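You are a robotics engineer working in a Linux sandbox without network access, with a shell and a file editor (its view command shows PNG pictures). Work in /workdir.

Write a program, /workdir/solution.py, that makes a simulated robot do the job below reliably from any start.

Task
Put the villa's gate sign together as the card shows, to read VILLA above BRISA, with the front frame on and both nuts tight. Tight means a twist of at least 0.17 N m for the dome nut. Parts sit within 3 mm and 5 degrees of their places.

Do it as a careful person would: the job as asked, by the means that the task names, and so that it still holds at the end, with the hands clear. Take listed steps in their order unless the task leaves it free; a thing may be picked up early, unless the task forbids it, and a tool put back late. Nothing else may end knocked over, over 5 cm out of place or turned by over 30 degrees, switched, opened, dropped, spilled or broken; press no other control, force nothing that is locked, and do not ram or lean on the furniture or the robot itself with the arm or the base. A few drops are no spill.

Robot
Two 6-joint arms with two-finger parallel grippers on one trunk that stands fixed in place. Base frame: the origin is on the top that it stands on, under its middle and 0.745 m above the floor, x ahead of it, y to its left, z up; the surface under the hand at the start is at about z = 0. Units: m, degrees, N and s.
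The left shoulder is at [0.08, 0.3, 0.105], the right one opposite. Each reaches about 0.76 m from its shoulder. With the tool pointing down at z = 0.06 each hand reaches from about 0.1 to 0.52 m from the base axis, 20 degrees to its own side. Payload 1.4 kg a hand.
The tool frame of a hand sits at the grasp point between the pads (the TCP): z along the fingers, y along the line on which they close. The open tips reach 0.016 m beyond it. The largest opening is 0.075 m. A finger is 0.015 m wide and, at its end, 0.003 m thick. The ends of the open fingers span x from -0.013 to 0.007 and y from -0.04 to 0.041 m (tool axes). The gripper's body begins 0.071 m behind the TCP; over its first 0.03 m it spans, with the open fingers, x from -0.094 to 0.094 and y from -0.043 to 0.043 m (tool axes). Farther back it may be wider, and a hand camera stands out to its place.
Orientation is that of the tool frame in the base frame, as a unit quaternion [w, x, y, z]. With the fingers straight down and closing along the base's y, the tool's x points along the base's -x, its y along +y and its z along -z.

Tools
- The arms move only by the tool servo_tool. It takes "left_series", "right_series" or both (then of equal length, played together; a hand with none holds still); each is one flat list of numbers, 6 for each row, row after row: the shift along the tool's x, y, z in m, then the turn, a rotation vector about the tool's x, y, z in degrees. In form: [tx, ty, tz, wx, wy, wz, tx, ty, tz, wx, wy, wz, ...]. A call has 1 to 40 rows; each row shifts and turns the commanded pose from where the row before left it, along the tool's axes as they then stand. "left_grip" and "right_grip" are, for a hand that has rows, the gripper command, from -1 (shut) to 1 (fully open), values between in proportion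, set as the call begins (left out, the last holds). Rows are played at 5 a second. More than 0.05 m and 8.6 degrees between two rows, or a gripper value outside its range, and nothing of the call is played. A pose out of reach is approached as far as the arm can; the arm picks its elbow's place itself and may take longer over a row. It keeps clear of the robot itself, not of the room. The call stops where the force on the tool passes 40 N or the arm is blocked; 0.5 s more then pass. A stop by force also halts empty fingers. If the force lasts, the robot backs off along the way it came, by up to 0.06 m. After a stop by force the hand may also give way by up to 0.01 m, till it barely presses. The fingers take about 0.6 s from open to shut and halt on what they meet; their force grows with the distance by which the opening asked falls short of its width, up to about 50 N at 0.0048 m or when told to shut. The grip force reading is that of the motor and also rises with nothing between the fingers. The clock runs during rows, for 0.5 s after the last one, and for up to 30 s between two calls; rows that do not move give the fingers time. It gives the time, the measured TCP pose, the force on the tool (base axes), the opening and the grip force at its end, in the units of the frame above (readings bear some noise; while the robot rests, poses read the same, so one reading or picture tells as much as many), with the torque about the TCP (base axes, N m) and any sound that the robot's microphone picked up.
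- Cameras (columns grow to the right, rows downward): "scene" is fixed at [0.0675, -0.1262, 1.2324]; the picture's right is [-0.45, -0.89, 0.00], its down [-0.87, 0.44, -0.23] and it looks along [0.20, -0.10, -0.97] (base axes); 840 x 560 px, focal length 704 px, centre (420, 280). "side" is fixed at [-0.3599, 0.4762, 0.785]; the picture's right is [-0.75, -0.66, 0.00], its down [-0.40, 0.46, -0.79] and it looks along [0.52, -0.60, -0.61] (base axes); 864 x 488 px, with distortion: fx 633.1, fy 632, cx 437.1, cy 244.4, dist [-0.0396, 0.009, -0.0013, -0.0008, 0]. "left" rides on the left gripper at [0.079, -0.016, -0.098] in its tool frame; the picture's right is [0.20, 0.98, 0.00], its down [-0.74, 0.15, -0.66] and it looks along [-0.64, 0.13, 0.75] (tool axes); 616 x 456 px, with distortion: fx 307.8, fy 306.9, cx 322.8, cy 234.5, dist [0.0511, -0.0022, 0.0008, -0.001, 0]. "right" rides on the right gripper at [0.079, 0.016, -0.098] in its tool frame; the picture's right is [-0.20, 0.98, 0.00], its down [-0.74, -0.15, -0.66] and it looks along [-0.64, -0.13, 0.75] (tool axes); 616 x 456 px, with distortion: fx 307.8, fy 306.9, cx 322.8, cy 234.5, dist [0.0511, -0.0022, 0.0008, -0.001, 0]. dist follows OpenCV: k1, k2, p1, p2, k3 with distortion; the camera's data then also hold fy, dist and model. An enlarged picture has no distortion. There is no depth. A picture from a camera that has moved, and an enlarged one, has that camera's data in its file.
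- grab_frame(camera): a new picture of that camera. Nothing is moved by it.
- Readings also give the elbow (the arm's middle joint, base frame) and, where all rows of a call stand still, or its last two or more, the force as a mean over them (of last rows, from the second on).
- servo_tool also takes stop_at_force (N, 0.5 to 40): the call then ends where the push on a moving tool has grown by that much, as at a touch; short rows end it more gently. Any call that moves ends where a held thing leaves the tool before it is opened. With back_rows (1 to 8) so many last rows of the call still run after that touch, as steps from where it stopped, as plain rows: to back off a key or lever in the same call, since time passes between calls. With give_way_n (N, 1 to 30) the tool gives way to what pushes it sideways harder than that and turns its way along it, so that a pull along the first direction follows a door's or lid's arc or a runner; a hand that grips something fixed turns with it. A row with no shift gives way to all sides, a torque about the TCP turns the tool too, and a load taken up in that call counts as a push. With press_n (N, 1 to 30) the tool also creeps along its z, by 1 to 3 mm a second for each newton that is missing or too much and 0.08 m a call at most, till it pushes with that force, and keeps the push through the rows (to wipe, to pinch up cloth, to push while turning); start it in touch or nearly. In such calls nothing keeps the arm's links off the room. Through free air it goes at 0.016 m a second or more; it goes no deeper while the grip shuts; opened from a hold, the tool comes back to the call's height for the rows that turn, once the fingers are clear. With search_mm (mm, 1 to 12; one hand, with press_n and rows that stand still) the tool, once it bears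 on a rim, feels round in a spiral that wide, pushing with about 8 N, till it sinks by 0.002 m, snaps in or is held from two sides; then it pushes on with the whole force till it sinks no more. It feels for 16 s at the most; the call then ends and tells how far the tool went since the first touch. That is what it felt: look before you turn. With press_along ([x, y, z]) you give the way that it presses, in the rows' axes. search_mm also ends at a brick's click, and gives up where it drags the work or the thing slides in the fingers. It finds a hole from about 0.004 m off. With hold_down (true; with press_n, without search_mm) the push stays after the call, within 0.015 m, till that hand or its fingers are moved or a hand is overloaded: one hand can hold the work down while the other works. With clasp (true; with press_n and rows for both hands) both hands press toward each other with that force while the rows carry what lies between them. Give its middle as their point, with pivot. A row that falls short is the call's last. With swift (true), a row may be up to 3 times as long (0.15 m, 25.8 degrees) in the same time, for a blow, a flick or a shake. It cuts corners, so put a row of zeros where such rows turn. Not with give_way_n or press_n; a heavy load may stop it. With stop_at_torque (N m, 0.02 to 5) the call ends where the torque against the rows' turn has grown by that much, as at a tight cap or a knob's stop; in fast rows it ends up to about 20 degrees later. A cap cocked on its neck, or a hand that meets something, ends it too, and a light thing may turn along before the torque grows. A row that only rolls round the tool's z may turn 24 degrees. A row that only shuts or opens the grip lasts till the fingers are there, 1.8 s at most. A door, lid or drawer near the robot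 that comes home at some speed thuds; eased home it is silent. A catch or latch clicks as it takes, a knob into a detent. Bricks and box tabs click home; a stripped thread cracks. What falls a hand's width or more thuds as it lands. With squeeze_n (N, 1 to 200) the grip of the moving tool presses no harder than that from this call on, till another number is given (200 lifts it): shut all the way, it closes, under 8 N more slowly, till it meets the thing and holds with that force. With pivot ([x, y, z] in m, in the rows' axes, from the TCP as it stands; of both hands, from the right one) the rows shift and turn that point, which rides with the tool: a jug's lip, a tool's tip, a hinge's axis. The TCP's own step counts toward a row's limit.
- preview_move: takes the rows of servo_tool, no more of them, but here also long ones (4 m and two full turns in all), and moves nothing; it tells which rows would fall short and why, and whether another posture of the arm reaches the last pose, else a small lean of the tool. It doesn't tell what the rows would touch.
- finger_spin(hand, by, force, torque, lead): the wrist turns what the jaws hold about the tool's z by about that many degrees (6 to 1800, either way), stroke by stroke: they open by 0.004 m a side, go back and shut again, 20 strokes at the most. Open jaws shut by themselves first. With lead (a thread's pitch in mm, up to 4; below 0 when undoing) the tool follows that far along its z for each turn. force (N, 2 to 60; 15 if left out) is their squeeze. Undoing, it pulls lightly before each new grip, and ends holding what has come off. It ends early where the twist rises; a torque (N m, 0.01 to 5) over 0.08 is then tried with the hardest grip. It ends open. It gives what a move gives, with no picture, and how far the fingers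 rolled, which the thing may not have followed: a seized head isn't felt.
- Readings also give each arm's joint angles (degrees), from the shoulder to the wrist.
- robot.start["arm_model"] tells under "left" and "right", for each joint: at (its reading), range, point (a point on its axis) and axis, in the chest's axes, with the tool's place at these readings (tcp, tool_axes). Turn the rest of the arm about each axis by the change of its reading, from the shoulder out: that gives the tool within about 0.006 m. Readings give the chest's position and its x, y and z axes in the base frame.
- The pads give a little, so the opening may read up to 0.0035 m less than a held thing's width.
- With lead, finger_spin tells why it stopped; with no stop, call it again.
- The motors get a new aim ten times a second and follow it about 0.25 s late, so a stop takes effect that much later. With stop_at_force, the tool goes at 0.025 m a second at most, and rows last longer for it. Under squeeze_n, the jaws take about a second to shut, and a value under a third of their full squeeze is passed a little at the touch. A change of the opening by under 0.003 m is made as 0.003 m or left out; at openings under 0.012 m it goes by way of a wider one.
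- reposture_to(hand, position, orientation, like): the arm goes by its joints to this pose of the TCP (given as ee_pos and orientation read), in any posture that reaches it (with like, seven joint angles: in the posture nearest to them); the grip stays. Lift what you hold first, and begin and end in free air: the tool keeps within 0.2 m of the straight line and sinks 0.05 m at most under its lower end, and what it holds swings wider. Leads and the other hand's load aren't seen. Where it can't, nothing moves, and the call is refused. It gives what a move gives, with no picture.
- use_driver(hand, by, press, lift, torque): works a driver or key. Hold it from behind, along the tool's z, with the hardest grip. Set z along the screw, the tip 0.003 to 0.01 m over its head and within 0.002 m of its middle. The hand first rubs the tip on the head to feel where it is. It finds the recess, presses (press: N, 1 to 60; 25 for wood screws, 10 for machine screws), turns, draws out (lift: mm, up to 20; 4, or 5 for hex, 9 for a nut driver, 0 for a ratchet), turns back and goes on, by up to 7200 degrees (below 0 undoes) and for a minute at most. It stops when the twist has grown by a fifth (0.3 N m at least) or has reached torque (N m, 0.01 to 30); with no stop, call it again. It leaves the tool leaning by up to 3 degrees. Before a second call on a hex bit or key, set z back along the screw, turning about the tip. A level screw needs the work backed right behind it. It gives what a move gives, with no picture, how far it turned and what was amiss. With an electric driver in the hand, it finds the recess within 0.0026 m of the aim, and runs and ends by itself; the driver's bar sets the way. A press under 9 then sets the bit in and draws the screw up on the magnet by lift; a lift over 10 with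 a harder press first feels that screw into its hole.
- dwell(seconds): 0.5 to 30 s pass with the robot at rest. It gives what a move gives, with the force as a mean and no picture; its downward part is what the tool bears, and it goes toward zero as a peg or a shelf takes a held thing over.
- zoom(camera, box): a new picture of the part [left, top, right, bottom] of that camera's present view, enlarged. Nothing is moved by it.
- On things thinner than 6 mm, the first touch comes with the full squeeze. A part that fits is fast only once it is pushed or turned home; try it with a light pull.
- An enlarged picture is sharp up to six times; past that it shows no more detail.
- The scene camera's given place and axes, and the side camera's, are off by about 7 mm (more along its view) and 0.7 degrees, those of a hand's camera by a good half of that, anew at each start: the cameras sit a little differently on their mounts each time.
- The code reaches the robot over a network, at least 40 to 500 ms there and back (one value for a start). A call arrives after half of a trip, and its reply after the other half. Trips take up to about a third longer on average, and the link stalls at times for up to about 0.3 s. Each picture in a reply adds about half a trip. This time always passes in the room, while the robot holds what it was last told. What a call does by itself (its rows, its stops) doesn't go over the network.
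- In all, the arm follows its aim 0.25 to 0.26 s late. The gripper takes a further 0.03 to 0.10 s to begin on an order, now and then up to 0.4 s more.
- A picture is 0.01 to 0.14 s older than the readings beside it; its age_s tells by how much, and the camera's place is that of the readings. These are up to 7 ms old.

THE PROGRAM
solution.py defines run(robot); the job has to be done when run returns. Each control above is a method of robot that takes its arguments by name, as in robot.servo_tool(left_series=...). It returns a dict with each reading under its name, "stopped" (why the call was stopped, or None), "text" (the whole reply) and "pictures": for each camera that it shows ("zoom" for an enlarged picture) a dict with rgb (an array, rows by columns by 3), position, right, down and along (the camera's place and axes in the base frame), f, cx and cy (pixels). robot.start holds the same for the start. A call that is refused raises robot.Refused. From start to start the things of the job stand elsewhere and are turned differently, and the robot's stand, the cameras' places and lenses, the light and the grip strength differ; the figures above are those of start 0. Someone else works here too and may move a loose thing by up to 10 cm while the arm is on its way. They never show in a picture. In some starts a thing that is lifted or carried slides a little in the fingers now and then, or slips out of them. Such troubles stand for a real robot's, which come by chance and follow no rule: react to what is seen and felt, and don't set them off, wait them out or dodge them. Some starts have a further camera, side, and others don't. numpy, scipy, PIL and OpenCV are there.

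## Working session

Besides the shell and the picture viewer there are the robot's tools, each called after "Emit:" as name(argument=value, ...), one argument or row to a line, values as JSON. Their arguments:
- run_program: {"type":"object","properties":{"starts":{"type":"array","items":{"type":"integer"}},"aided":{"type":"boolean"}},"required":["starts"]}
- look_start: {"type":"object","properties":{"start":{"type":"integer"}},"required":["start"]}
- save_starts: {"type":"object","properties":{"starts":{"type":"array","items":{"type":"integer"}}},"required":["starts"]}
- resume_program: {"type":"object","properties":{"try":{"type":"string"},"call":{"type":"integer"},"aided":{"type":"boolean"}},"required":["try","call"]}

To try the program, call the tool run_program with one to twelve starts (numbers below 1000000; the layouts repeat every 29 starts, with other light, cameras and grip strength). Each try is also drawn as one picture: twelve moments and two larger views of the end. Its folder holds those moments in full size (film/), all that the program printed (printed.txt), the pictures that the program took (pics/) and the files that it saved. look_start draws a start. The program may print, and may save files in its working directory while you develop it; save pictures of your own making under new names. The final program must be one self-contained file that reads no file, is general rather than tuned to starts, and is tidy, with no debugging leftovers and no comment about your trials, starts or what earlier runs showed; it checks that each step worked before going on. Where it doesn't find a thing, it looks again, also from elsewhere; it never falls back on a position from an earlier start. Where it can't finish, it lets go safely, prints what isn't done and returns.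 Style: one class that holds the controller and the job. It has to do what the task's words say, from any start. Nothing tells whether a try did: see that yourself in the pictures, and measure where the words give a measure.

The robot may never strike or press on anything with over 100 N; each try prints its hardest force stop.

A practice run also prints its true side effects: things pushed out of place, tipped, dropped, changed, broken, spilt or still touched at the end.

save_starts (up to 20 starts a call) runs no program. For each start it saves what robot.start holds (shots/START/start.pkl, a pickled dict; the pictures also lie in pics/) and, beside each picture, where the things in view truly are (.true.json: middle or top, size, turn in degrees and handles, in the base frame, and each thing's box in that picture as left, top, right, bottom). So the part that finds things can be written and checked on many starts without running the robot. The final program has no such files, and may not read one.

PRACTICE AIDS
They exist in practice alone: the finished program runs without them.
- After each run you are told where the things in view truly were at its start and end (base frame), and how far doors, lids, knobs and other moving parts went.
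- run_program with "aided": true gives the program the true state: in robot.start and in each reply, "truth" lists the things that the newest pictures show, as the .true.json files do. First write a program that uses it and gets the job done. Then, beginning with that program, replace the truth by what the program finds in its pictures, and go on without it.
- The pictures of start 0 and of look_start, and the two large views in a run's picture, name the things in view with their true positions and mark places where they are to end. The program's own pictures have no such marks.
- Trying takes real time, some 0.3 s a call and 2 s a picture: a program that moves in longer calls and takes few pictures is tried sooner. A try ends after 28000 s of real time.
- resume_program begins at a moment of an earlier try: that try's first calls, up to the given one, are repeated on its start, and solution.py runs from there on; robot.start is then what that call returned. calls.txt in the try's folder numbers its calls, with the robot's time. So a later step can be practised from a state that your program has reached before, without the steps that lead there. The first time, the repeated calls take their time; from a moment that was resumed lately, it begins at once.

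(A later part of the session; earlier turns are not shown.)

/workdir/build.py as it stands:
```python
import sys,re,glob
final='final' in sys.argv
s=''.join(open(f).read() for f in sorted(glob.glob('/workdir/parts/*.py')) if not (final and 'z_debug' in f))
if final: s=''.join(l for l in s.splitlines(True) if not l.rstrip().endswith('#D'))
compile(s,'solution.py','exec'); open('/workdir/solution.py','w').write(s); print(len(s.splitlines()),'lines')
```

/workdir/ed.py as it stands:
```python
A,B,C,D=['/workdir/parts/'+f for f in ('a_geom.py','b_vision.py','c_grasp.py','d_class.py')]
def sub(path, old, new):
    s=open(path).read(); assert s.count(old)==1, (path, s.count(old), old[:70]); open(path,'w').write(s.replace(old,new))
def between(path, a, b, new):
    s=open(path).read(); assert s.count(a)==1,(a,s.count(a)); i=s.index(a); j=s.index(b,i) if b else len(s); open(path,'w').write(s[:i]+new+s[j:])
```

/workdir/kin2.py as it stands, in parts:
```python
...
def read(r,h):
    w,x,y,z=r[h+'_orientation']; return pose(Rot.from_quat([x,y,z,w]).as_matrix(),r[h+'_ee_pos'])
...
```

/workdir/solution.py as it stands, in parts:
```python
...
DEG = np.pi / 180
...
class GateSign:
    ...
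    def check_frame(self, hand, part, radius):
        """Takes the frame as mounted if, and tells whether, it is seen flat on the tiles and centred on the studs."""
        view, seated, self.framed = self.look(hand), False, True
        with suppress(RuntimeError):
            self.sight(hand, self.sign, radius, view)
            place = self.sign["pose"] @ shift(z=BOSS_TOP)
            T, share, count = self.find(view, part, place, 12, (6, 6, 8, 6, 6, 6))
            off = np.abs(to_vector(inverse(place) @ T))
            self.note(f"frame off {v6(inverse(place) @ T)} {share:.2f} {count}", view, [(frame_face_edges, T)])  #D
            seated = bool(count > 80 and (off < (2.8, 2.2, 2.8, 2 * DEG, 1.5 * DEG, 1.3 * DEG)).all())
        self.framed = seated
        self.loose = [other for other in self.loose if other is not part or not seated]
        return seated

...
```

```bash
cd /workdir; python3 build.py final; wc solution.py; awk 'length>120' solution.py | wc -l; grep -n "#D\|self.note\|self.trace\|v6(\|open(\|pickle" solution.py; python3 -m pyflakes solution.py 2>&1 | head; python3 - <<'EOF'
import ast,re,collections
src=open('solution.py').read(); t=ast.parse(src)
names=collections.Counter(re.findall(r'[A-Za-z_]\w*',src))
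for n in ast.walk(t):
    if isinstance(n,ast.FunctionDef):
        if names[n.name]<2: print('unused def',n.name)
        st={x.id for x in ast.walk(n) if isinstance(x,ast.Name) and isinstance(x.ctx,ast.Store)}|{a.arg for a in n.args.args}
        ld={x.id for x in ast.walk(n) if isinstance(x,ast.Name) and isinstance(x.ctx,ast.Load)}
        u=st-ld-{'_','self'}
        if u: print(n.name,'unused',u)
for n in t.body:
    if isinstance(n,ast.Assign):
        for x in ast.walk(n.targets[0]):
            if isinstance(x,ast.Name) and names[x.id]<2: print('unused const',x.id)
attrs=collections.Counter((x.attr,type(x.ctx).__name__) for x in ast.walk(t) if isinstance(x,ast.Attribute) and isinstance(x.value,ast.Name) and x.value.id=='self')
for a,c in list(attrs):
    if c=='Store' and (a,'Load') not in attrs: print('attr never read',a)
print([n.name for n in t.body if isinstance(n,ast.ClassDef)])
EOF
grep -n "^ *#\|  # " solution.py
```

```text
1825 lines
 1825 12467 96827 solution.py
0
python3.13: No module named pyflakes
tile_edges unused {'eye'}
frame_face_edges unused {'eye'}
finger_edges unused {'eye'}
unused def __init__
check_frame unused {'share'}
['GateSign']
19:# ---------------------------------------------------------------- rigid geometry (works on stacks of poses)
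89:# ---------------------------------------------------------------- the arms
139:# ---------------------------------------------------------------- shapes of the parts
171:# A model of a part is a function of the eye's place. It gives points on edges, their directions and their colour cue.
337:# How a part may look: half the size of the template, its step, the turns to try, the ground, the coloured polygons.
353:# ---------------------------------------------------------------- seeing
618:# ---------------------------------------------------------------- grasps and the room that the hand takes
621:TIGHT = 0.37  # N m beyond the wrist's friction: twice what is asked, as the reading is rough
708:# ---------------------------------------------------------------- the controller
710:# Doubt about an arm before it has seen anything: joint zeros, place of its base, place of its fingertips.
712:ODD = 25  # squared standard deviations beyond which a sighting is not believed
713:# Every joint ends a move coming from the side of RUN_UP, so that friction and backlash always leave the same lag.
745:    # ---- readings and the model of each arm
812:    # ---- moving
976:    # ---- looking
1243:    # ---- planning
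1316:    # ---- handling
1465:    # ---- the three steps of the job
1692:    # ---- the order of work
```

```bash
cd /workdir; cat > /tmp/e.py <<'EOF'
from ed import *
sub(D,'''            seated = bool(count > 80 and (off < (2.8, 2.2, 2.8, 2 * DEG, 1.5 * DEG, 1.3 * DEG)).all())''','''            seated = bool(share > 0.6 and count > 80 and (off < (2.8, 2.2, 2.8, 2 * DEG, 1.5 * DEG, 1.3 * DEG)).all())''')
EOF
export PYTHONPATH=.:$PYTHONPATH; python3 /tmp/e.py; rm -f resume.txt; python3 build.py final; awk 'length>120' solution.py | wc -l; python3 -c "import solution"; cp solution.py keep/v10_final.py; mkdir -p keep/parts_v10; cp parts/*.py keep/parts_v10/; python3 - <<'EOF'
import random
random.seed(5)
lay=list(range(29)); random.shuffle(lay)
S=[random.randrange(1100,30000)*29+l for l in lay]
print(S[:12]);print(S[12:24]);print(S[24:]); print(lay)
EOF
```

```text
1825 lines
0
[183545, 755939, 789393, 100255, 163773, 619101, 618656, 454628, 152291, 157574, 33609, 859972]
[36961, 230945, 767042, 236643, 189491, 860924, 190102, 306805, 329933, 220909, 544321, 864458]
[676041, 626498, 226513, 204516, 688189]
[4, 25, 13, 2, 10, 9, 28, 24, 12, 17, 27, 6, 15, 18, 21, 3, 5, 1, 7, 14, 0, 16, 20, 26, 22, 11, 23, 8, 19]
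```

Emit:
run_program(
  starts=[183545,755939,789393,100255,163773,619101,618656,454628,152291,157574,33609,859972],
)

```text
start 183545: the program ran to its end; ended at 1342 s after 686 calls; force stops 0; side effects: none; picture: runs/055_start183545/film.png
truly, at the start (base frame, m): letter tile middle [0.269, -0.4, 0.005], turned -177.0 degrees; letter tile middle [0.118, 0.193, 0.005], turned -27.0 degrees; letter tile middle [0.507, 0.012, 0.005], turned 43.0 degrees; letter tile middle [0.506, 0.141, 0.005], turned -84.0 degrees; letter tile middle [0.385, -0.174, 0.005], turned 18.0 degrees; letter tile middle [0.192, 0.071, 0.005], turned -58.0 degrees; letter tile middle [0.153, -0.107, 0.005], turned -145.0 degrees; letter tile middle [0.169, -0.304, 0.005], turned -129.0 degrees; letter tile middle [0.233, 0.357, 0.005], turned -64.0 degrees; letter tile middle [0.344, 0.394, 0.005], turned 133.0 degrees; front frame middle [0.54, -0.253, 0.017], turned -83.0 degrees; dome nut middle [0.321, 0.251, 0.009], turned -107.0 degrees; dome nut middle [0.484, 0.253, 0.009], turned -52.0 degrees; frame rest middle [0.54, -0.253, 0.007], turned -83.0 degrees; clay flower pot middle [0.405, -0.47, 0.038], turned -90.0 degrees; clay flower pot middle [0.435, 0.55, 0.043], turned -90.0 degrees
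truly, at the end (base frame, m): letter tile middle [0.353, 0.11, 0.008], turned -90.0 degrees; letter tile middle [0.285, 0.051, 0.008], turned -90.0 degrees; letter tile middle [0.353, 0.049, 0.008], turned -90.0 degrees; letter tile middle [0.353, 0.019, 0.008], turned -90.0 degrees; letter tile middle [0.286, -0.009, 0.008], turned -90.0 degrees; letter tile middle [0.286, 0.111, 0.008], turned -90.0 degrees; letter tile middle [0.286, 0.081, 0.008], turned -90.0 degrees; letter tile middle [0.353, 0.079, 0.008], turned -90.0 degrees; letter tile middle [0.286, 0.021, 0.008], turned -90.0 degrees; letter tile middle [0.353, -0.011, 0.008], turned -90.0 degrees; front frame middle [0.319, 0.05, 0.015], turned 90.0 degrees; dome nut middle [0.319, 0.15, 0.027], turned -9.0 degrees; dome nut middle [0.32, -0.05, 0.027], turned 81.0 degrees
Setback: the nut is not where it was
The sign is together and both nuts are tight.

start 755939: the program ran to its end; ended at 1379 s after 735 calls; force stops 0; side effects: none; picture: runs/055_start755939/film.png
truly, at the start (base frame, m): letter tile middle [0.198, -0.484, 0.005], turned 64.0 degrees; letter tile middle [0.489, 0.007, 0.005], turned -6.0 degrees; letter tile middle [0.316, -0.286, 0.005], turned 69.0 degrees; letter tile middle [0.346, 0.203, 0.005], turned -86.0 degrees; letter tile middle [0.298, -0.476, 0.005], turned -175.0 degrees; letter tile middle [0.472, 0.303, 0.005], turned -55.0 degrees; letter tile middle [0.199, -0.347, 0.005], turned 67.0 degrees; letter tile middle [0.156, -0.101, 0.005], turned 37.0 degrees; letter tile middle [0.152, 0.056, 0.005], turned -67.0 degrees; letter tile middle [0.502, 0.221, 0.005], turned -52.0 degrees; front frame middle [0.534, -0.34, 0.017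], turned -93.0 degrees; dome nut middle [0.514, 0.154, 0.009], turned -92.0 degrees; dome nut middle [0.408, 0.147, 0.009], turned 22.0 degrees; clay flower pot middle [0.435, 0.45, 0.043], turned -90.0 degrees; frame rest middle [0.534, -0.34, 0.007], turned -93.0 degrees; sign back middle [0.334, -0.05, 0.013], turned -90.0 degrees
truly, at the end (base frame, m): letter tile middle [0.353, 0.011, 0.009], turned -90.0 degrees; letter tile middle [0.354, -0.019, 0.009], turned -90.0 degrees; letter tile middle [0.354, -0.049, 0.009], turned -90.0 degrees; letter tile middle [0.353, -0.079, 0.009], turned -90.0 degrees; letter tile middle [0.287, -0.111, 0.009], turned -90.0 degrees; letter tile middle [0.287, 0.011, 0.009], turned -90.0 degrees; letter tile middle [0.286, -0.02, 0.009], turned -90.0 degrees; letter tile middle [0.286, -0.051, 0.009], turned -90.0 degrees; letter tile middle [0.287, -0.081, 0.009], turned -90.0 degrees; letter tile middle [0.353, -0.109, 0.009], turned -90.0 degrees; front frame middle [0.32, -0.05, 0.016], turned -90.0 degrees; dome nut middle [0.514, 0.154, 0.009], turned -92.0 degrees; dome nut middle [0.433, 0.14, 0.01], turned 151.0 degrees
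Setback: a tile does not lie flat in its place
Setback: the left arm was stopped: stopped in row 7 (left hand): the held thing left the tool; the commanded pose is now the measured one
Setback: the toppled nut is not where it was
Setback: the left arm was stopped: stopped in row 10 (left hand): the held thing left the tool; the commanded pose is now the measured one
Setback: the left arm was stopped: stopped in row 8 (left hand): the held thing left the tool; the commanded pose is now the measured one
Not done: 2 nuts

start 789393: the program ran to its end; ended at 1405 s after 771 calls; force stops 0; side effects: none; picture: runs/055_start789393/film.png
truly, at the start (base frame, m): letter tile middle [0.221, -0.243, 0.005], turned -146.0 degrees; letter tile middle [0.387, 0.159, 0.005], turned 126.0 degrees; letter tile middle [0.371, -0.236, 0.005], turned -27.0 degrees; letter tile middle [0.508, -0.128, 0.005], turned 97.0 degrees; letter tile middle [0.178, -0.123, 0.005], turned -18.0 degrees; letter tile middle [0.156, -0.02, 0.005], turned -63.0 degrees; letter tile middle [0.312, -0.315, 0.005], turned -114.0 degrees; letter tile middle [0.566, -0.196, 0.005], turned -6.0 degrees; letter tile middle [0.513, 0.169, 0.005], turned 155.0 degrees; letter tile middle [0.221, 0.115, 0.005], turned 38.0 degrees; front frame middle [0.527, -0.318, 0.017], turned -81.0 degrees; dome nut middle [0.562, -0.036, 0.009], turned 30.0 degrees; dome nut middle [0.325, 0.301, 0.009], turned -129.0 degrees; clay flower pot middle [0.435, 0.45, 0.043], turned -90.0 degrees; frame rest middle [0.527, -0.318, 0.007], turned -81.0 degrees; sign back middle [0.334, -0.05, 0.013], turned -90.0 degrees
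truly, at the end (base frame, m): letter tile middle [0.351, 0.011, 0.008], turned -90.0 degrees; letter tile middle [0.285, -0.05, 0.008], turned -90.0 degrees; letter tile middle [0.352, -0.051, 0.008], turned -89.0 degrees; letter tile middle [0.352, -0.081, 0.008], turned -89.0 degrees; letter tile middle [0.353, -0.111, 0.008], turned -90.0 degrees; letter tile middle [0.285, 0.011, 0.008], turned -90.0 degrees; letter tile middle [0.284, -0.019, 0.008], turned -90.0 degrees; letter tile middle [0.351, -0.021, 0.008], turned -90.0 degrees; letter tile middle [0.285, -0.08, 0.008], turned -90.0 degrees; letter tile middle [0.285, -0.11, 0.008], turned -90.0 degrees; front frame middle [0.318, -0.05, 0.015], turned -89.0 degrees; dome nut middle [0.319, -0.15, 0.027], turned -137.0 degrees; dome nut middle [0.318, 0.05, 0.027], turned -166.0 degrees
Setback: the left arm was stopped: stopped in row 9 (left hand): the held thing left the tool; the commanded pose is now the measured one
The sign is together and both nuts are tight.

start 100255: the program ran to its end; ended at 1207 s after 664 calls; force stops 0; side effects: none; picture: runs/055_start100255/film.png
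truly, at the start (base frame, m): letter tile middle [0.165, -0.503, 0.005], turned 124.0 degrees; letter tile middle [0.427, 0.095, 0.005], turned 5.0 degrees; letter tile middle [0.498, -0.183, 0.005], turned -74.0 degrees; letter tile middle [0.472, -0.08, 0.005], turned -71.0 degrees; letter tile middle [0.154, -0.286, 0.005], turned 139.0 degrees; letter tile middle [0.16, -0.023, 0.005], turned 64.0 degrees; letter tile middle [0.539, -0.277, 0.005], turned -97.0 degrees; letter tile middle [0.26, -0.416, 0.005], turned -6.0 degrees; letter tile middle [0.555, -0.025, 0.005], turned 74.0 degrees; letter tile middle [0.293, 0.259, 0.005], turned 130.0 degrees; front frame middle [0.478, -0.457, 0.017], turned -80.0 degrees; dome nut middle [0.464, 0.017, 0.009], turned -118.0 degrees; dome nut middle [0.313, 0.12, 0.009], turned 149.0 degrees; clay flower pot middle [0.435, 0.35, 0.043], turned -90.0 degrees; sign back middle [0.334, -0.15, 0.013], turned -90.0 degrees; frame rest middle [0.478, -0.457, 0.007], turned -80.0 degrees
truly, at the end (base frame, m): letter tile middle [0.354, -0.089, 0.008], turned -90.0 degrees; letter tile middle [0.286, -0.149, 0.008], turned -91.0 degrees; letter tile middle [0.353, -0.149, 0.008], turned -91.0 degrees; letter tile middle [0.353, -0.18, 0.008], turned -90.0 degrees; letter tile middle [0.286, -0.211, 0.008], turned -91.0 degrees; letter tile middle [0.287, -0.089, 0.008], turned -90.0 degrees; letter tile middle [0.287, -0.119, 0.008], turned -90.0 degrees; letter tile middle [0.353, -0.119, 0.008], turned -90.0 degrees; letter tile middle [0.286, -0.179, 0.008], turned -91.0 degrees; letter tile middle [0.353, -0.211, 0.008], turned -90.0 degrees; front frame middle [0.32, -0.15, 0.015], turned 90.0 degrees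; dome nut middle [0.32, -0.05, 0.027], turned -116.0 degrees; dome nut middle [0.319, -0.25, 0.027], turned 72.0 degrees
The sign is together and both nuts are tight.

start 163773: the program ran to its end; ended at 1311 s after 675 calls; force stops 0; side effects: none; picture: runs/055_start163773/film.png
truly, at the start (base frame, m): letter tile middle [0.243, -0.384, 0.005], turned 69.0 degrees; letter tile middle [0.22, 0.273, 0.005], turned 124.0 degrees; letter tile middle [0.206, -0.49, 0.005], turned -27.0 degrees; letter tile middle [0.383, 0.055, 0.005], turned -157.0 degrees; letter tile middle [0.305, -0.513, 0.005], turned -79.0 degrees; letter tile middle [0.071, 0.093, 0.005], turned -24.0 degrees; letter tile middle [0.515, -0.017, 0.005], turned -165.0 degrees; letter tile middle [0.186, -0.274, 0.005], turned 78.0 degrees; letter tile middle [0.572, 0.187, 0.005], turned 99.0 degrees; letter tile middle [0.151, -0.035, 0.005], turned -16.0 degrees; front frame middle [0.449, -0.415, 0.017], turned -96.0 degrees; dome nut middle [0.449, 0.027, 0.009], turned 157.0 degrees; dome nut middle [0.371, 0.187, 0.009], turned -103.0 degrees; clay flower pot middle [0.435, 0.35, 0.043], turned -90.0 degrees; frame rest middle [0.449, -0.415, 0.007], turned -96.0 degrees; sign back middle [0.334, -0.15, 0.013], turned -90.0 degrees
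truly, at the end (base frame, m): letter tile middle [0.354, -0.089, 0.008], turned -90.0 degrees; letter tile middle [0.287, -0.151, 0.008], turned -90.0 degrees; letter tile middle [0.354, -0.181, 0.008], turned -90.0 degrees; letter tile middle [0.354, -0.151, 0.008], turned -90.0 degrees; letter tile middle [0.353, -0.211, 0.008], turned -90.0 degrees; letter tile middle [0.286, -0.089, 0.008], turned -90.0 degrees; letter tile middle [0.286, -0.12, 0.008], turned -89.0 degrees; letter tile middle [0.353, -0.121, 0.008], turned -90.0 degrees; letter tile middle [0.287, -0.181, 0.008], turned -90.0 degrees; letter tile middle [0.286, -0.211, 0.008], turned -90.0 degrees; front frame middle [0.32, -0.151, 0.015], turned -90.0 degrees; dome nut middle [0.32, -0.05, 0.027], turned -37.0 degrees; dome nut middle [0.32, -0.25, 0.027], turned -21.0 degrees
The sign is together and both nuts are tight.

start 619101: the program ran to its end; ended at 1282 s after 650 calls; force stops 0; side effects: none; picture: runs/055_start619101/film.png
truly, at the start (base frame, m): letter tile middle [0.221, -0.378, 0.005], turned -15.0 degrees; letter tile middle [0.565, 0.211, 0.005], turned -46.0 degrees; letter tile middle [0.517, -0.328, 0.005], turned 123.0 degrees; letter tile middle [0.161, 0.23, 0.005], turned 128.0 degrees; letter tile middle [0.204, -0.484, 0.005], turned 33.0 degrees; letter tile middle [0.378, 0.148, 0.005], turned -8.0 degrees; letter tile middle [0.495, -0.127, 0.005], turned -143.0 degrees; letter tile middle [0.314, -0.454, 0.005], turned -79.0 degrees; letter tile middle [0.339, 0.038, 0.005], turned -130.0 degrees; letter tile middle [0.182, 0.076, 0.005], turned 129.0 degrees; front frame middle [0.498, -0.45, 0.017], turned -93.0 degrees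; dome nut middle [0.524, 0.048, 0.009], turned 60.0 degrees; dome nut middle [0.434, 0.005, 0.009], turned -26.0 degrees; clay flower pot middle [0.435, 0.35, 0.043], turned -90.0 degrees; sign back middle [0.334, -0.15, 0.013], turned -90.0 degrees; frame rest middle [0.498, -0.45, 0.007], turned -93.0 degrees
truly, at the end (base frame, m): letter tile middle [0.353, -0.09, 0.008], turned -91.0 degrees; letter tile middle [0.353, -0.122, 0.008], turned -90.0 degrees; letter tile middle [0.353, -0.182, 0.008], turned -90.0 degrees; letter tile middle [0.353, -0.152, 0.008], turned -90.0 degrees; letter tile middle [0.286, -0.211, 0.008], turned -91.0 degrees; letter tile middle [0.286, -0.089, 0.008], turned -90.0 degrees; letter tile middle [0.287, -0.119, 0.008], turned -90.0 degrees; letter tile middle [0.287, -0.149, 0.008], turned -90.0 degrees; letter tile middle [0.287, -0.179, 0.008], turned -90.0 degrees; letter tile middle [0.353, -0.212, 0.008], turned -90.0 degrees; front frame middle [0.32, -0.151, 0.015], turned -91.0 degrees; dome nut middle [0.32, -0.051, 0.027], turned 153.0 degrees; dome nut middle [0.319, -0.251, 0.027], turned 143.0 degrees
The sign is together and both nuts are tight.

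start 618656: the program ran to its end; ended at 1486 s after 716 calls; force stops 0; side effects: none; picture: runs/055_start618656/film.png
truly, at the start (base frame, m): letter tile middle [0.286, -0.223, 0.005], turned -18.0 degrees; letter tile middle [0.497, 0.175, 0.005], turned -139.0 degrees; letter tile middle [0.539, 0.018, 0.005], turned -159.0 degrees; letter tile middle [0.471, 0.503, 0.005], turned 111.0 degrees; letter tile middle [0.163, 0.055, 0.005], turned -125.0 degrees; letter tile middle [0.118, 0.468, 0.005], turned -160.0 degrees; letter tile middle [0.137, -0.244, 0.005], turned -17.0 degrees; letter tile middle [0.175, -0.142, 0.005], turned -157.0 degrees; letter tile middle [0.186, 0.323, 0.005], turned -109.0 degrees; letter tile middle [0.307, 0.299, 0.005], turned -22.0 degrees; front frame middle [0.468, -0.227, 0.017], turned -105.0 degrees; dome nut middle [0.398, 0.33, 0.009], turned 108.0 degrees; dome nut middle [0.47, 0.254, 0.009], turned -77.0 degrees; clay flower pot middle [0.405, -0.42, 0.038], turned -90.0 degrees; frame rest middle [0.468, -0.227, 0.007], turned -105.0 degrees; sign back middle [0.334, 0.1, 0.013], turned -90.0 degrees
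truly, at the end (base frame, m): letter tile middle [0.352, 0.161, 0.008], turned -90.0 degrees; letter tile middle [0.353, 0.13, 0.008], turned -90.0 degrees; letter tile middle [0.353, 0.099, 0.008], turned -90.0 degrees; letter tile middle [0.353, 0.069, 0.008], turned -90.0 degrees; letter tile middle [0.352, 0.039, 0.008], turned -90.0 degrees; letter tile middle [0.285, 0.161, 0.008], turned -90.0 degrees; letter tile middle [0.285, 0.13, 0.008], turned -90.0 degrees; letter tile middle [0.285, 0.099, 0.008], turned -90.0 degrees; letter tile middle [0.285, 0.069, 0.008], turned -90.0 degrees; letter tile middle [0.285, 0.039, 0.008], turned -90.0 degrees; front frame middle [0.319, 0.101, 0.015], turned -90.0 degrees; dome nut middle [0.319, 0.2, 0.027], turned 61.0 degrees; dome nut middle [0.319, 0.0, 0.027], turned 53.0 degrees
The sign is together and both nuts are tight.

start 454628: the program ran to its end; ended at 1310 s after 680 calls; force stops 0; side effects: none; picture: runs/055_start454628/film.png
truly, at the start (base frame, m): letter tile middle [0.168, -0.145, 0.005], turned 117.0 degrees; letter tile middle [0.153, 0.248, 0.005], turned 78.0 degrees; letter tile middle [0.496, 0.125, 0.005], turned -37.0 degrees; letter tile middle [0.545, 0.369, 0.005], turned -36.0 degrees; letter tile middle [0.194, -0.052, 0.005], turned -122.0 degrees; letter tile middle [0.189, 0.424, 0.005], turned 35.0 degrees; letter tile middle [0.32, -0.277, 0.005], turned -179.0 degrees; letter tile middle [0.307, -0.179, 0.005], turned -117.0 degrees; letter tile middle [0.11, 0.5, 0.005], turned -73.0 degrees; letter tile middle [0.468, 0.246, 0.005], turned -121.0 degrees; front frame middle [0.523, -0.08, 0.017], turned -86.0 degrees; dome nut middle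 [0.441, 0.371, 0.009], turned -96.0 degrees; dome nut middle [0.409, 0.42, 0.009], turned -121.0 degrees; clay flower pot middle [0.405, -0.37, 0.038], turned -90.0 degrees; sign back middle [0.334, 0.15, 0.013], turned -90.0 degrees; frame rest middle [0.523, -0.08, 0.007], turned -86.0 degrees
truly, at the end (base frame, m): letter tile middle [0.353, 0.21, 0.008], turned -90.0 degrees; letter tile middle [0.286, 0.151, 0.008], turned -90.0 degrees; letter tile middle [0.353, 0.119, 0.008], turned -90.0 degrees; letter tile middle [0.353, 0.149, 0.008], turned -90.0 degrees; letter tile middle [0.353, 0.089, 0.008], turned -90.0 degrees; letter tile middle [0.286, 0.211, 0.008], turned -90.0 degrees; letter tile middle [0.286, 0.181, 0.008], turned -90.0 degrees; letter tile middle [0.353, 0.179, 0.008], turned -90.0 degrees; letter tile middle [0.286, 0.121, 0.008], turned -90.0 degrees; letter tile middle [0.286, 0.089, 0.008], turned -90.0 degrees; front frame middle [0.319, 0.15, 0.015], turned -90.0 degrees; dome nut middle [0.319, 0.05, 0.027], turned 26.0 degrees; dome nut middle [0.32, 0.25, 0.027], turned 20.0 degrees
Setback: the tile is not where it was
The sign is together and both nuts are tight.

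start 152291: the program ran to its end; ended at 1309 s after 702 calls; force stops 0; side effects: none; picture: runs/055_start152291/film.png
truly, at the start (base frame, m): letter tile middle [0.292, -0.571, 0.005], turned -51.0 degrees; letter tile middle [0.494, -0.066, 0.005], turned 77.0 degrees; letter tile middle [0.188, -0.115, 0.005], turned 24.0 degrees; letter tile middle [0.532, -0.232, 0.005], turned 71.0 degrees; letter tile middle [0.088, -0.424, 0.005], turned 93.0 degrees; letter tile middle [0.5, 0.074, 0.005], turned -176.0 degrees; letter tile middle [0.253, -0.493, 0.005], turned 73.0 degrees; letter tile middle [0.278, -0.419, 0.005], turned -68.0 degrees; letter tile middle [0.317, 0.044, 0.005], turned 146.0 degrees; letter tile middle [0.154, 0.002, 0.005], turned -153.0 degrees; front frame middle [0.507, -0.473, 0.017], turned -90.0 degrees; dome nut middle [0.444, 0.039, 0.009], turned -38.0 degrees; dome nut middle [0.42, 0.149, 0.009], turned 64.0 degrees; clay flower pot middle [0.435, 0.35, 0.043], turned -90.0 degrees; sign back middle [0.334, -0.15, 0.013], turned -90.0 degrees; frame rest middle [0.507, -0.473, 0.007], turned -90.0 degrees
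truly, at the end (base frame, m): letter tile middle [0.355, -0.089, 0.008], turned -91.0 degrees; letter tile middle [0.354, -0.121, 0.008], turned -90.0 degrees; letter tile middle [0.354, -0.181, 0.008], turned -90.0 degrees; letter tile middle [0.354, -0.151, 0.008], turned -90.0 degrees; letter tile middle [0.353, -0.211, 0.008], turned -90.0 degrees; letter tile middle [0.288, -0.089, 0.008], turned -90.0 degrees; letter tile middle [0.287, -0.121, 0.008], turned -91.0 degrees; letter tile middle [0.287, -0.151, 0.008], turned -91.0 degrees; letter tile middle [0.287, -0.181, 0.008], turned -91.0 degrees; letter tile middle [0.287, -0.211, 0.008], turned -91.0 degrees; front frame middle [0.321, -0.15, 0.015], turned -91.0 degrees; dome nut middle [0.321, -0.05, 0.027], turned -86.0 degrees; dome nut middle [0.32, -0.25, 0.027], turned 146.0 degrees
The sign is together and both nuts are tight.

start 157574: the program ran to its end; ended at 1680 s after 766 calls; force stops 0; side effects: none; picture: runs/055_start157574/film.png
truly, at the start (base frame, m): letter tile middle [0.131, -0.099, 0.005], turned 45.0 degrees; letter tile middle [0.507, 0.221, 0.005], turned -102.0 degrees; letter tile middle [0.508, 0.041, 0.005], turned -172.0 degrees; letter tile middle [0.525, 0.129, 0.005], turned 74.0 degrees; letter tile middle [0.173, 0.07, 0.005], turned 79.0 degrees; letter tile middle [0.158, 0.206, 0.005], turned 129.0 degrees; letter tile middle [0.328, -0.071, 0.005], turned -73.0 degrees; letter tile middle [0.257, -0.221, 0.005], turned 102.0 degrees; letter tile middle [0.22, 0.318, 0.005], turned 14.0 degrees; letter tile middle [0.327, 0.449, 0.005], turned -172.0 degrees; front frame middle [0.5, -0.148, 0.017], turned -95.0 degrees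; dome nut middle [0.45, 0.353, 0.009], turned -164.0 degrees; dome nut middle [0.543, 0.336, 0.009], turned -93.0 degrees; clay flower pot middle [0.405, -0.37, 0.038], turned -90.0 degrees; sign back middle [0.334, 0.15, 0.013], turned -90.0 degrees; frame rest middle [0.5, -0.148, 0.007], turned -95.0 degrees
truly, at the end (base frame, m): letter tile middle [0.353, 0.211, 0.008], turned -90.0 degrees; letter tile middle [0.285, 0.149, 0.008], turned -90.0 degrees; letter tile middle [0.353, 0.151, 0.008], turned -90.0 degrees; letter tile middle [0.352, 0.121, 0.008], turned -90.0 degrees; letter tile middle [0.285, 0.089, 0.008], turned -90.0 degrees; letter tile middle [0.285, 0.211, 0.008], turned -90.0 degrees; letter tile middle [0.285, 0.179, 0.008], turned -90.0 degrees; letter tile middle [0.352, 0.181, 0.008], turned -90.0 degrees; letter tile middle [0.285, 0.119, 0.008], turned -90.0 degrees; letter tile middle [0.353, 0.09, 0.008], turned -89.0 degrees; front frame middle [0.32, 0.15, 0.015], turned -90.0 degrees; dome nut middle [0.319, 0.05, 0.027], turned -30.0 degrees; dome nut middle [0.319, 0.25, 0.027], turned -75.0 degrees
Setback: no part is within reach
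The sign is together and both nuts are tight.

start 33609: the program ran to its end; ended at 1448 s after 693 calls; force stops 0; side effects: none; picture: runs/055_start33609/film.png
truly, at the start (base frame, m): letter tile middle [0.371, -0.327, 0.005], turned 119.0 degrees; letter tile middle [0.494, -0.006, 0.005], turned -96.0 degrees; letter tile middle [0.276, -0.205, 0.005], turned 26.0 degrees; letter tile middle [0.255, 0.378, 0.005], turned -94.0 degrees; letter tile middle [0.139, 0.105, 0.005], turned -8.0 degrees; letter tile middle [0.438, 0.45, 0.005], turned -28.0 degrees; letter tile middle [0.199, -0.172, 0.005], turned -135.0 degrees; letter tile middle [0.366, -0.185, 0.005], turned 155.0 degrees; letter tile middle [0.511, 0.065, 0.005], turned 86.0 degrees; letter tile middle [0.484, 0.227, 0.005], turned 18.0 degrees; front frame middle [0.543, -0.234, 0.017], turned -95.0 degrees; dome nut middle [0.485, 0.114, 0.009], turned -71.0 degrees; dome nut middle [0.345, 0.274, 0.009], turned -123.0 degrees; clay flower pot middle [0.405, -0.47, 0.038], turned -90.0 degrees; frame rest middle [0.543, -0.234, 0.007], turned -95.0 degrees; clay flower pot middle [0.435, 0.55, 0.043], turned -90.0 degrees
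truly, at the end (base frame, m): letter tile middle [0.353, 0.111, 0.008], turned -90.0 degrees; letter tile middle [0.353, 0.081, 0.008], turned -90.0 degrees; letter tile middle [0.353, 0.049, 0.008], turned -90.0 degrees; letter tile middle [0.353, 0.019, 0.008], turned -90.0 degrees; letter tile middle [0.286, -0.011, 0.008], turned -90.0 degrees; letter tile middle [0.286, 0.11, 0.008], turned -90.0 degrees; letter tile middle [0.286, 0.079, 0.008], turned -90.0 degrees; letter tile middle [0.286, 0.049, 0.008], turned -90.0 degrees; letter tile middle [0.286, 0.019, 0.008], turned -90.0 degrees; letter tile middle [0.353, -0.011, 0.008], turned -90.0 degrees; front frame middle [0.319, 0.05, 0.015], turned 90.0 degrees; dome nut middle [0.32, -0.05, 0.027], turned 53.0 degrees; dome nut middle [0.32, 0.15, 0.027], turned -64.0 degrees
Setback: the tile is not where it was
Setback: the left arm was stopped: stopped in row 16 (left hand): the held thing left the tool; the commanded pose is now the measured one
The sign is together and both nuts are tight.

start 859972: the program ran to its end; ended at 1222 s after 647 calls; force stops 0; side effects: none; picture: runs/055_start859972/film.png
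truly, at the start (base frame, m): letter tile middle [0.398, -0.475, 0.005], turned 137.0 degrees; letter tile middle [0.258, -0.064, 0.005], turned 5.0 degrees; letter tile middle [0.273, -0.586, 0.005], turned 64.0 degrees; letter tile middle [0.34, 0.14, 0.005], turned -54.0 degrees; letter tile middle [0.39, -0.089, 0.005], turned -118.0 degrees; letter tile middle [0.453, 0.04, 0.005], turned -28.0 degrees; letter tile middle [0.189, -0.147, 0.005], turned 27.0 degrees; letter tile middle [0.188, -0.53, 0.005], turned -53.0 degrees; letter tile middle [0.145, 0.069, 0.005], turned -42.0 degrees; letter tile middle [0.059, -0.093, 0.005], turned 106.0 degrees; front frame middle [0.539, -0.552, 0.017], turned -90.0 degrees; dome nut middle [0.393, 0.028, 0.009], turned -85.0 degrees; dome nut middle [0.458, -0.08, 0.009], turned -84.0 degrees; clay flower pot middle [0.435, 0.25, 0.043], turned -90.0 degrees; sign back middle [0.334, -0.25, 0.013], turned -90.0 degrees; sign card middle [0.682, -0.192, 0.133], turned -91.0 degrees
truly, at the end (base frame, m): letter tile middle [0.354, -0.189, 0.008], turned -91.0 degrees; letter tile middle [0.286, -0.25, 0.008], turned -91.0 degrees; letter tile middle [0.353, -0.249, 0.008], turned -91.0 degrees; letter tile middle [0.353, -0.279, 0.008], turned -91.0 degrees; letter tile middle [0.286, -0.31, 0.008], turned -91.0 degrees; letter tile middle [0.287, -0.19, 0.008], turned -91.0 degrees; letter tile middle [0.287, -0.22, 0.008], turned -91.0 degrees; letter tile middle [0.354, -0.219, 0.008], turned -91.0 degrees; letter tile middle [0.286, -0.28, 0.008], turned -91.0 degrees; letter tile middle [0.353, -0.31, 0.008], turned -91.0 degrees; front frame middle [0.32, -0.249, 0.015], turned 89.0 degrees; dome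 nut middle [0.321, -0.15, 0.027], turned 89.0 degrees; dome nut middle [0.319, -0.35, 0.027], turned 60.0 degrees
The sign is together and both nuts are tight.
```

```bash
cd /workdir; ls resume.txt 2>&1; cmp solution.py keep/v10_final.py; R=runs/055_start755939; cat $R/printed.txt | cut -c1-160; ls $R/pics | tail -5; ls $R/pics | wc -l; awk '{print $1,$2,$4}' $R/calls.txt | tail -260 | awk '{printf "%s%s ", ($3=="zoom"?"Z":($3=="servo_tool"?"s":"p")), ($1%10==0?"["$1"@"$2"]":"")}'
```

```text
ls: cannot access 'resume.txt': No such file or directory
Setback: a tile does not lie flat in its place
Setback: the left arm was stopped: stopped in row 7 (left hand): the held thing left the tool; the commanded pose is now the measured one
Setback: the toppled nut is not where it was
Setback: the left arm was stopped: stopped in row 10 (left hand): the held thing left the tool; the commanded pose is now the measured one
Setback: the left arm was stopped: stopped in row 8 (left hand): the held thing left the tool; the commanded pose is now the measured one
Not done: 2 nuts
785_zoom.png
790_zoom.json
790_zoom.png
794_zoom.json
794_zoom.png
492
s s s Z p[480@867.4] p s Z p p s Z p p s[490@886.7] Z Z s Z s Z s s s Z[500@900.8] p s s s s s Z p p s[510@920.1] Z p p s Z p p s Z Z[520@938.1] s Z s s s Z p s s s[530@956.9] s s Z p p s Z p p s[540@972.7] Z p p s Z p p s Z p[550@992.0] p s Z p p s Z p s p[560@1020.6] p s s Z Z s Z s p s[570@1045.7] s Z Z Z Z p p s s Z[580@1067.8] Z s Z s Z s s s Z p[590@1082.5] s s s s s Z p p s Z[600@1104.3] Z s Z s s s Z p s s[610@1124.4] s s s p s Z Z Z Z p[620@1146.2] p s Z Z s Z s Z s s[630@1166.4] s p s s Z Z Z Z p p[640@1184.7] s Z p p s Z p p s Z[650@1209.3] p p s Z p p s Z p p[660@1227.3] s Z p p s Z p p s Z[670@1248.2] Z s Z s Z s s s p s[680@1269.7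] Z Z Z Z p p s s Z p[690@1289.2] p s Z p p s Z p p s[700@1309.9] Z p p s Z p p s Z p[710@1327.6] p s Z p p s Z p p s[720@1347.1] Z p p s Z p p s Z p[730@1364.0] p s Z p s 
```

View /workdir/runs/055_start755939/film.png

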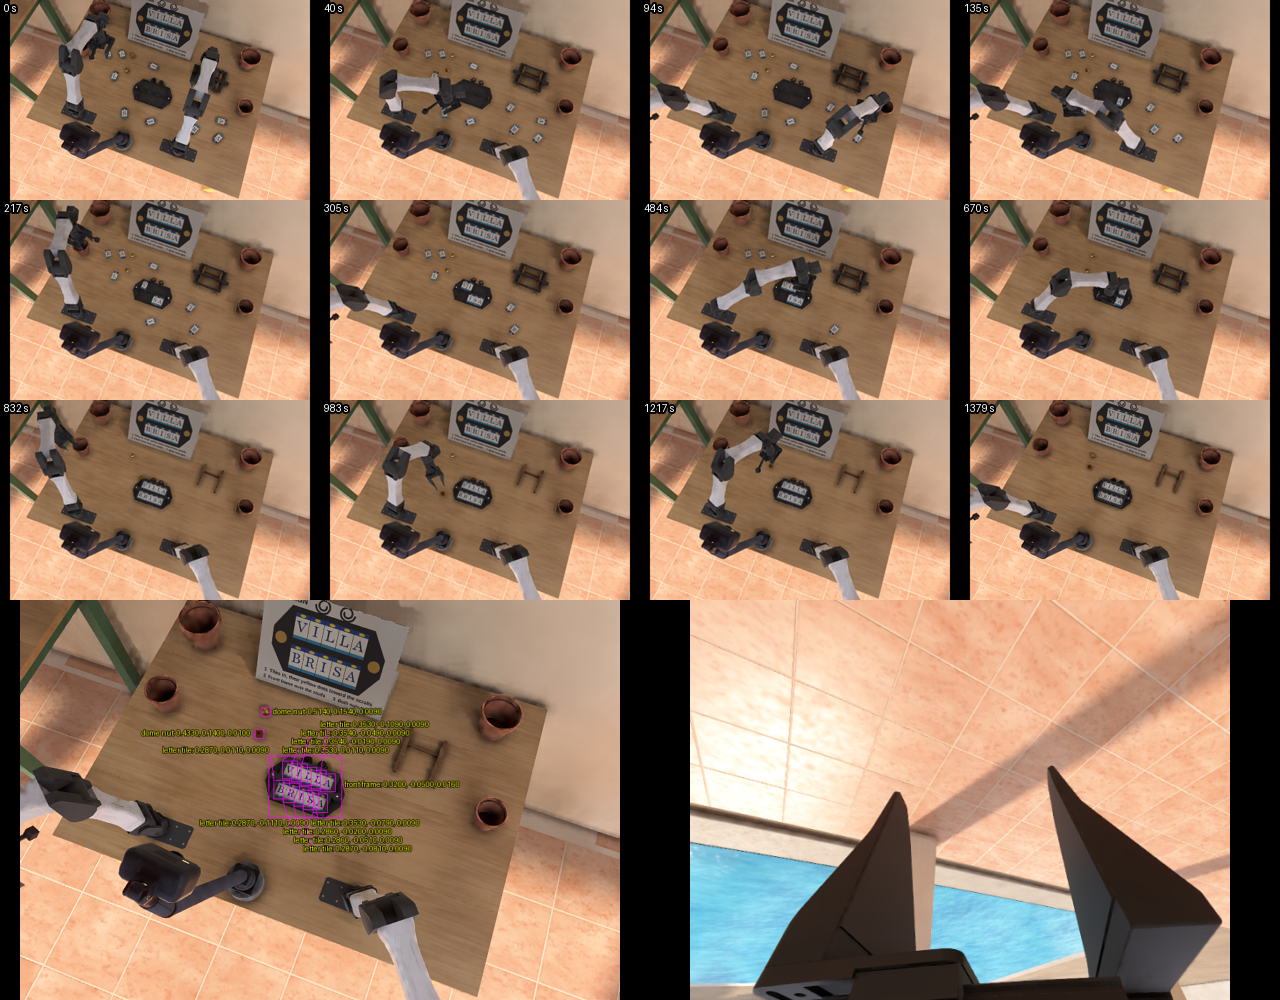

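```bash
cd /workdir; ls; wc -l parts/*.py solution.py; cmp solution.py keep/v10_final.py && echo same; ls runs | tail -15
```

```text
C16.npy
__pycache__
an2.py
an3.py
an4.py
an5.py
build.py
core.py
dev.py
e1.py
e2.py
e3.py
e4.py
e5.py
ed.py
ex.sh
exp
gp.pkl
kd.pkl
keep
kin.py
kin2.py
lg.py
m_fing.py
m_fing2.py
m_frame.py
m_scroll.py
m_scroll2.py
m_sign.py
m_sign2.py
m_tile.py
m_tile2.py
meas.py
mont.py
o1.txt
o2.txt
offline.py
parts
parts_ctx3
pics
plotlog.py
runs
sb.py
scv.pkl
seed.txt
shots
solution.py
start0
sv.pkl
t1.py
t10.py
t11.py
t12.py
t13.py
t14.py
t15.py
t16.py
t2.py
t3.py
t4.py
t5.py
t6.py
t7.py
t8.py
t9.py
tools_plot.py
tv.pkl
view
   136 parts/a_geom.py
   479 parts/b_vision.py
    90 parts/c_grasp.py
  1154 parts/d_class.py
    60 parts/z_debug.py
  1825 solution.py
  3744 total
same
052_start20236
053_start20236
054_start20236
055_start100255
055_start152291
055_start157574
055_start163773
055_start183545
055_start33609
055_start454628
055_start618656
055_start619101
055_start755939
055_start789393
055_start859972
```

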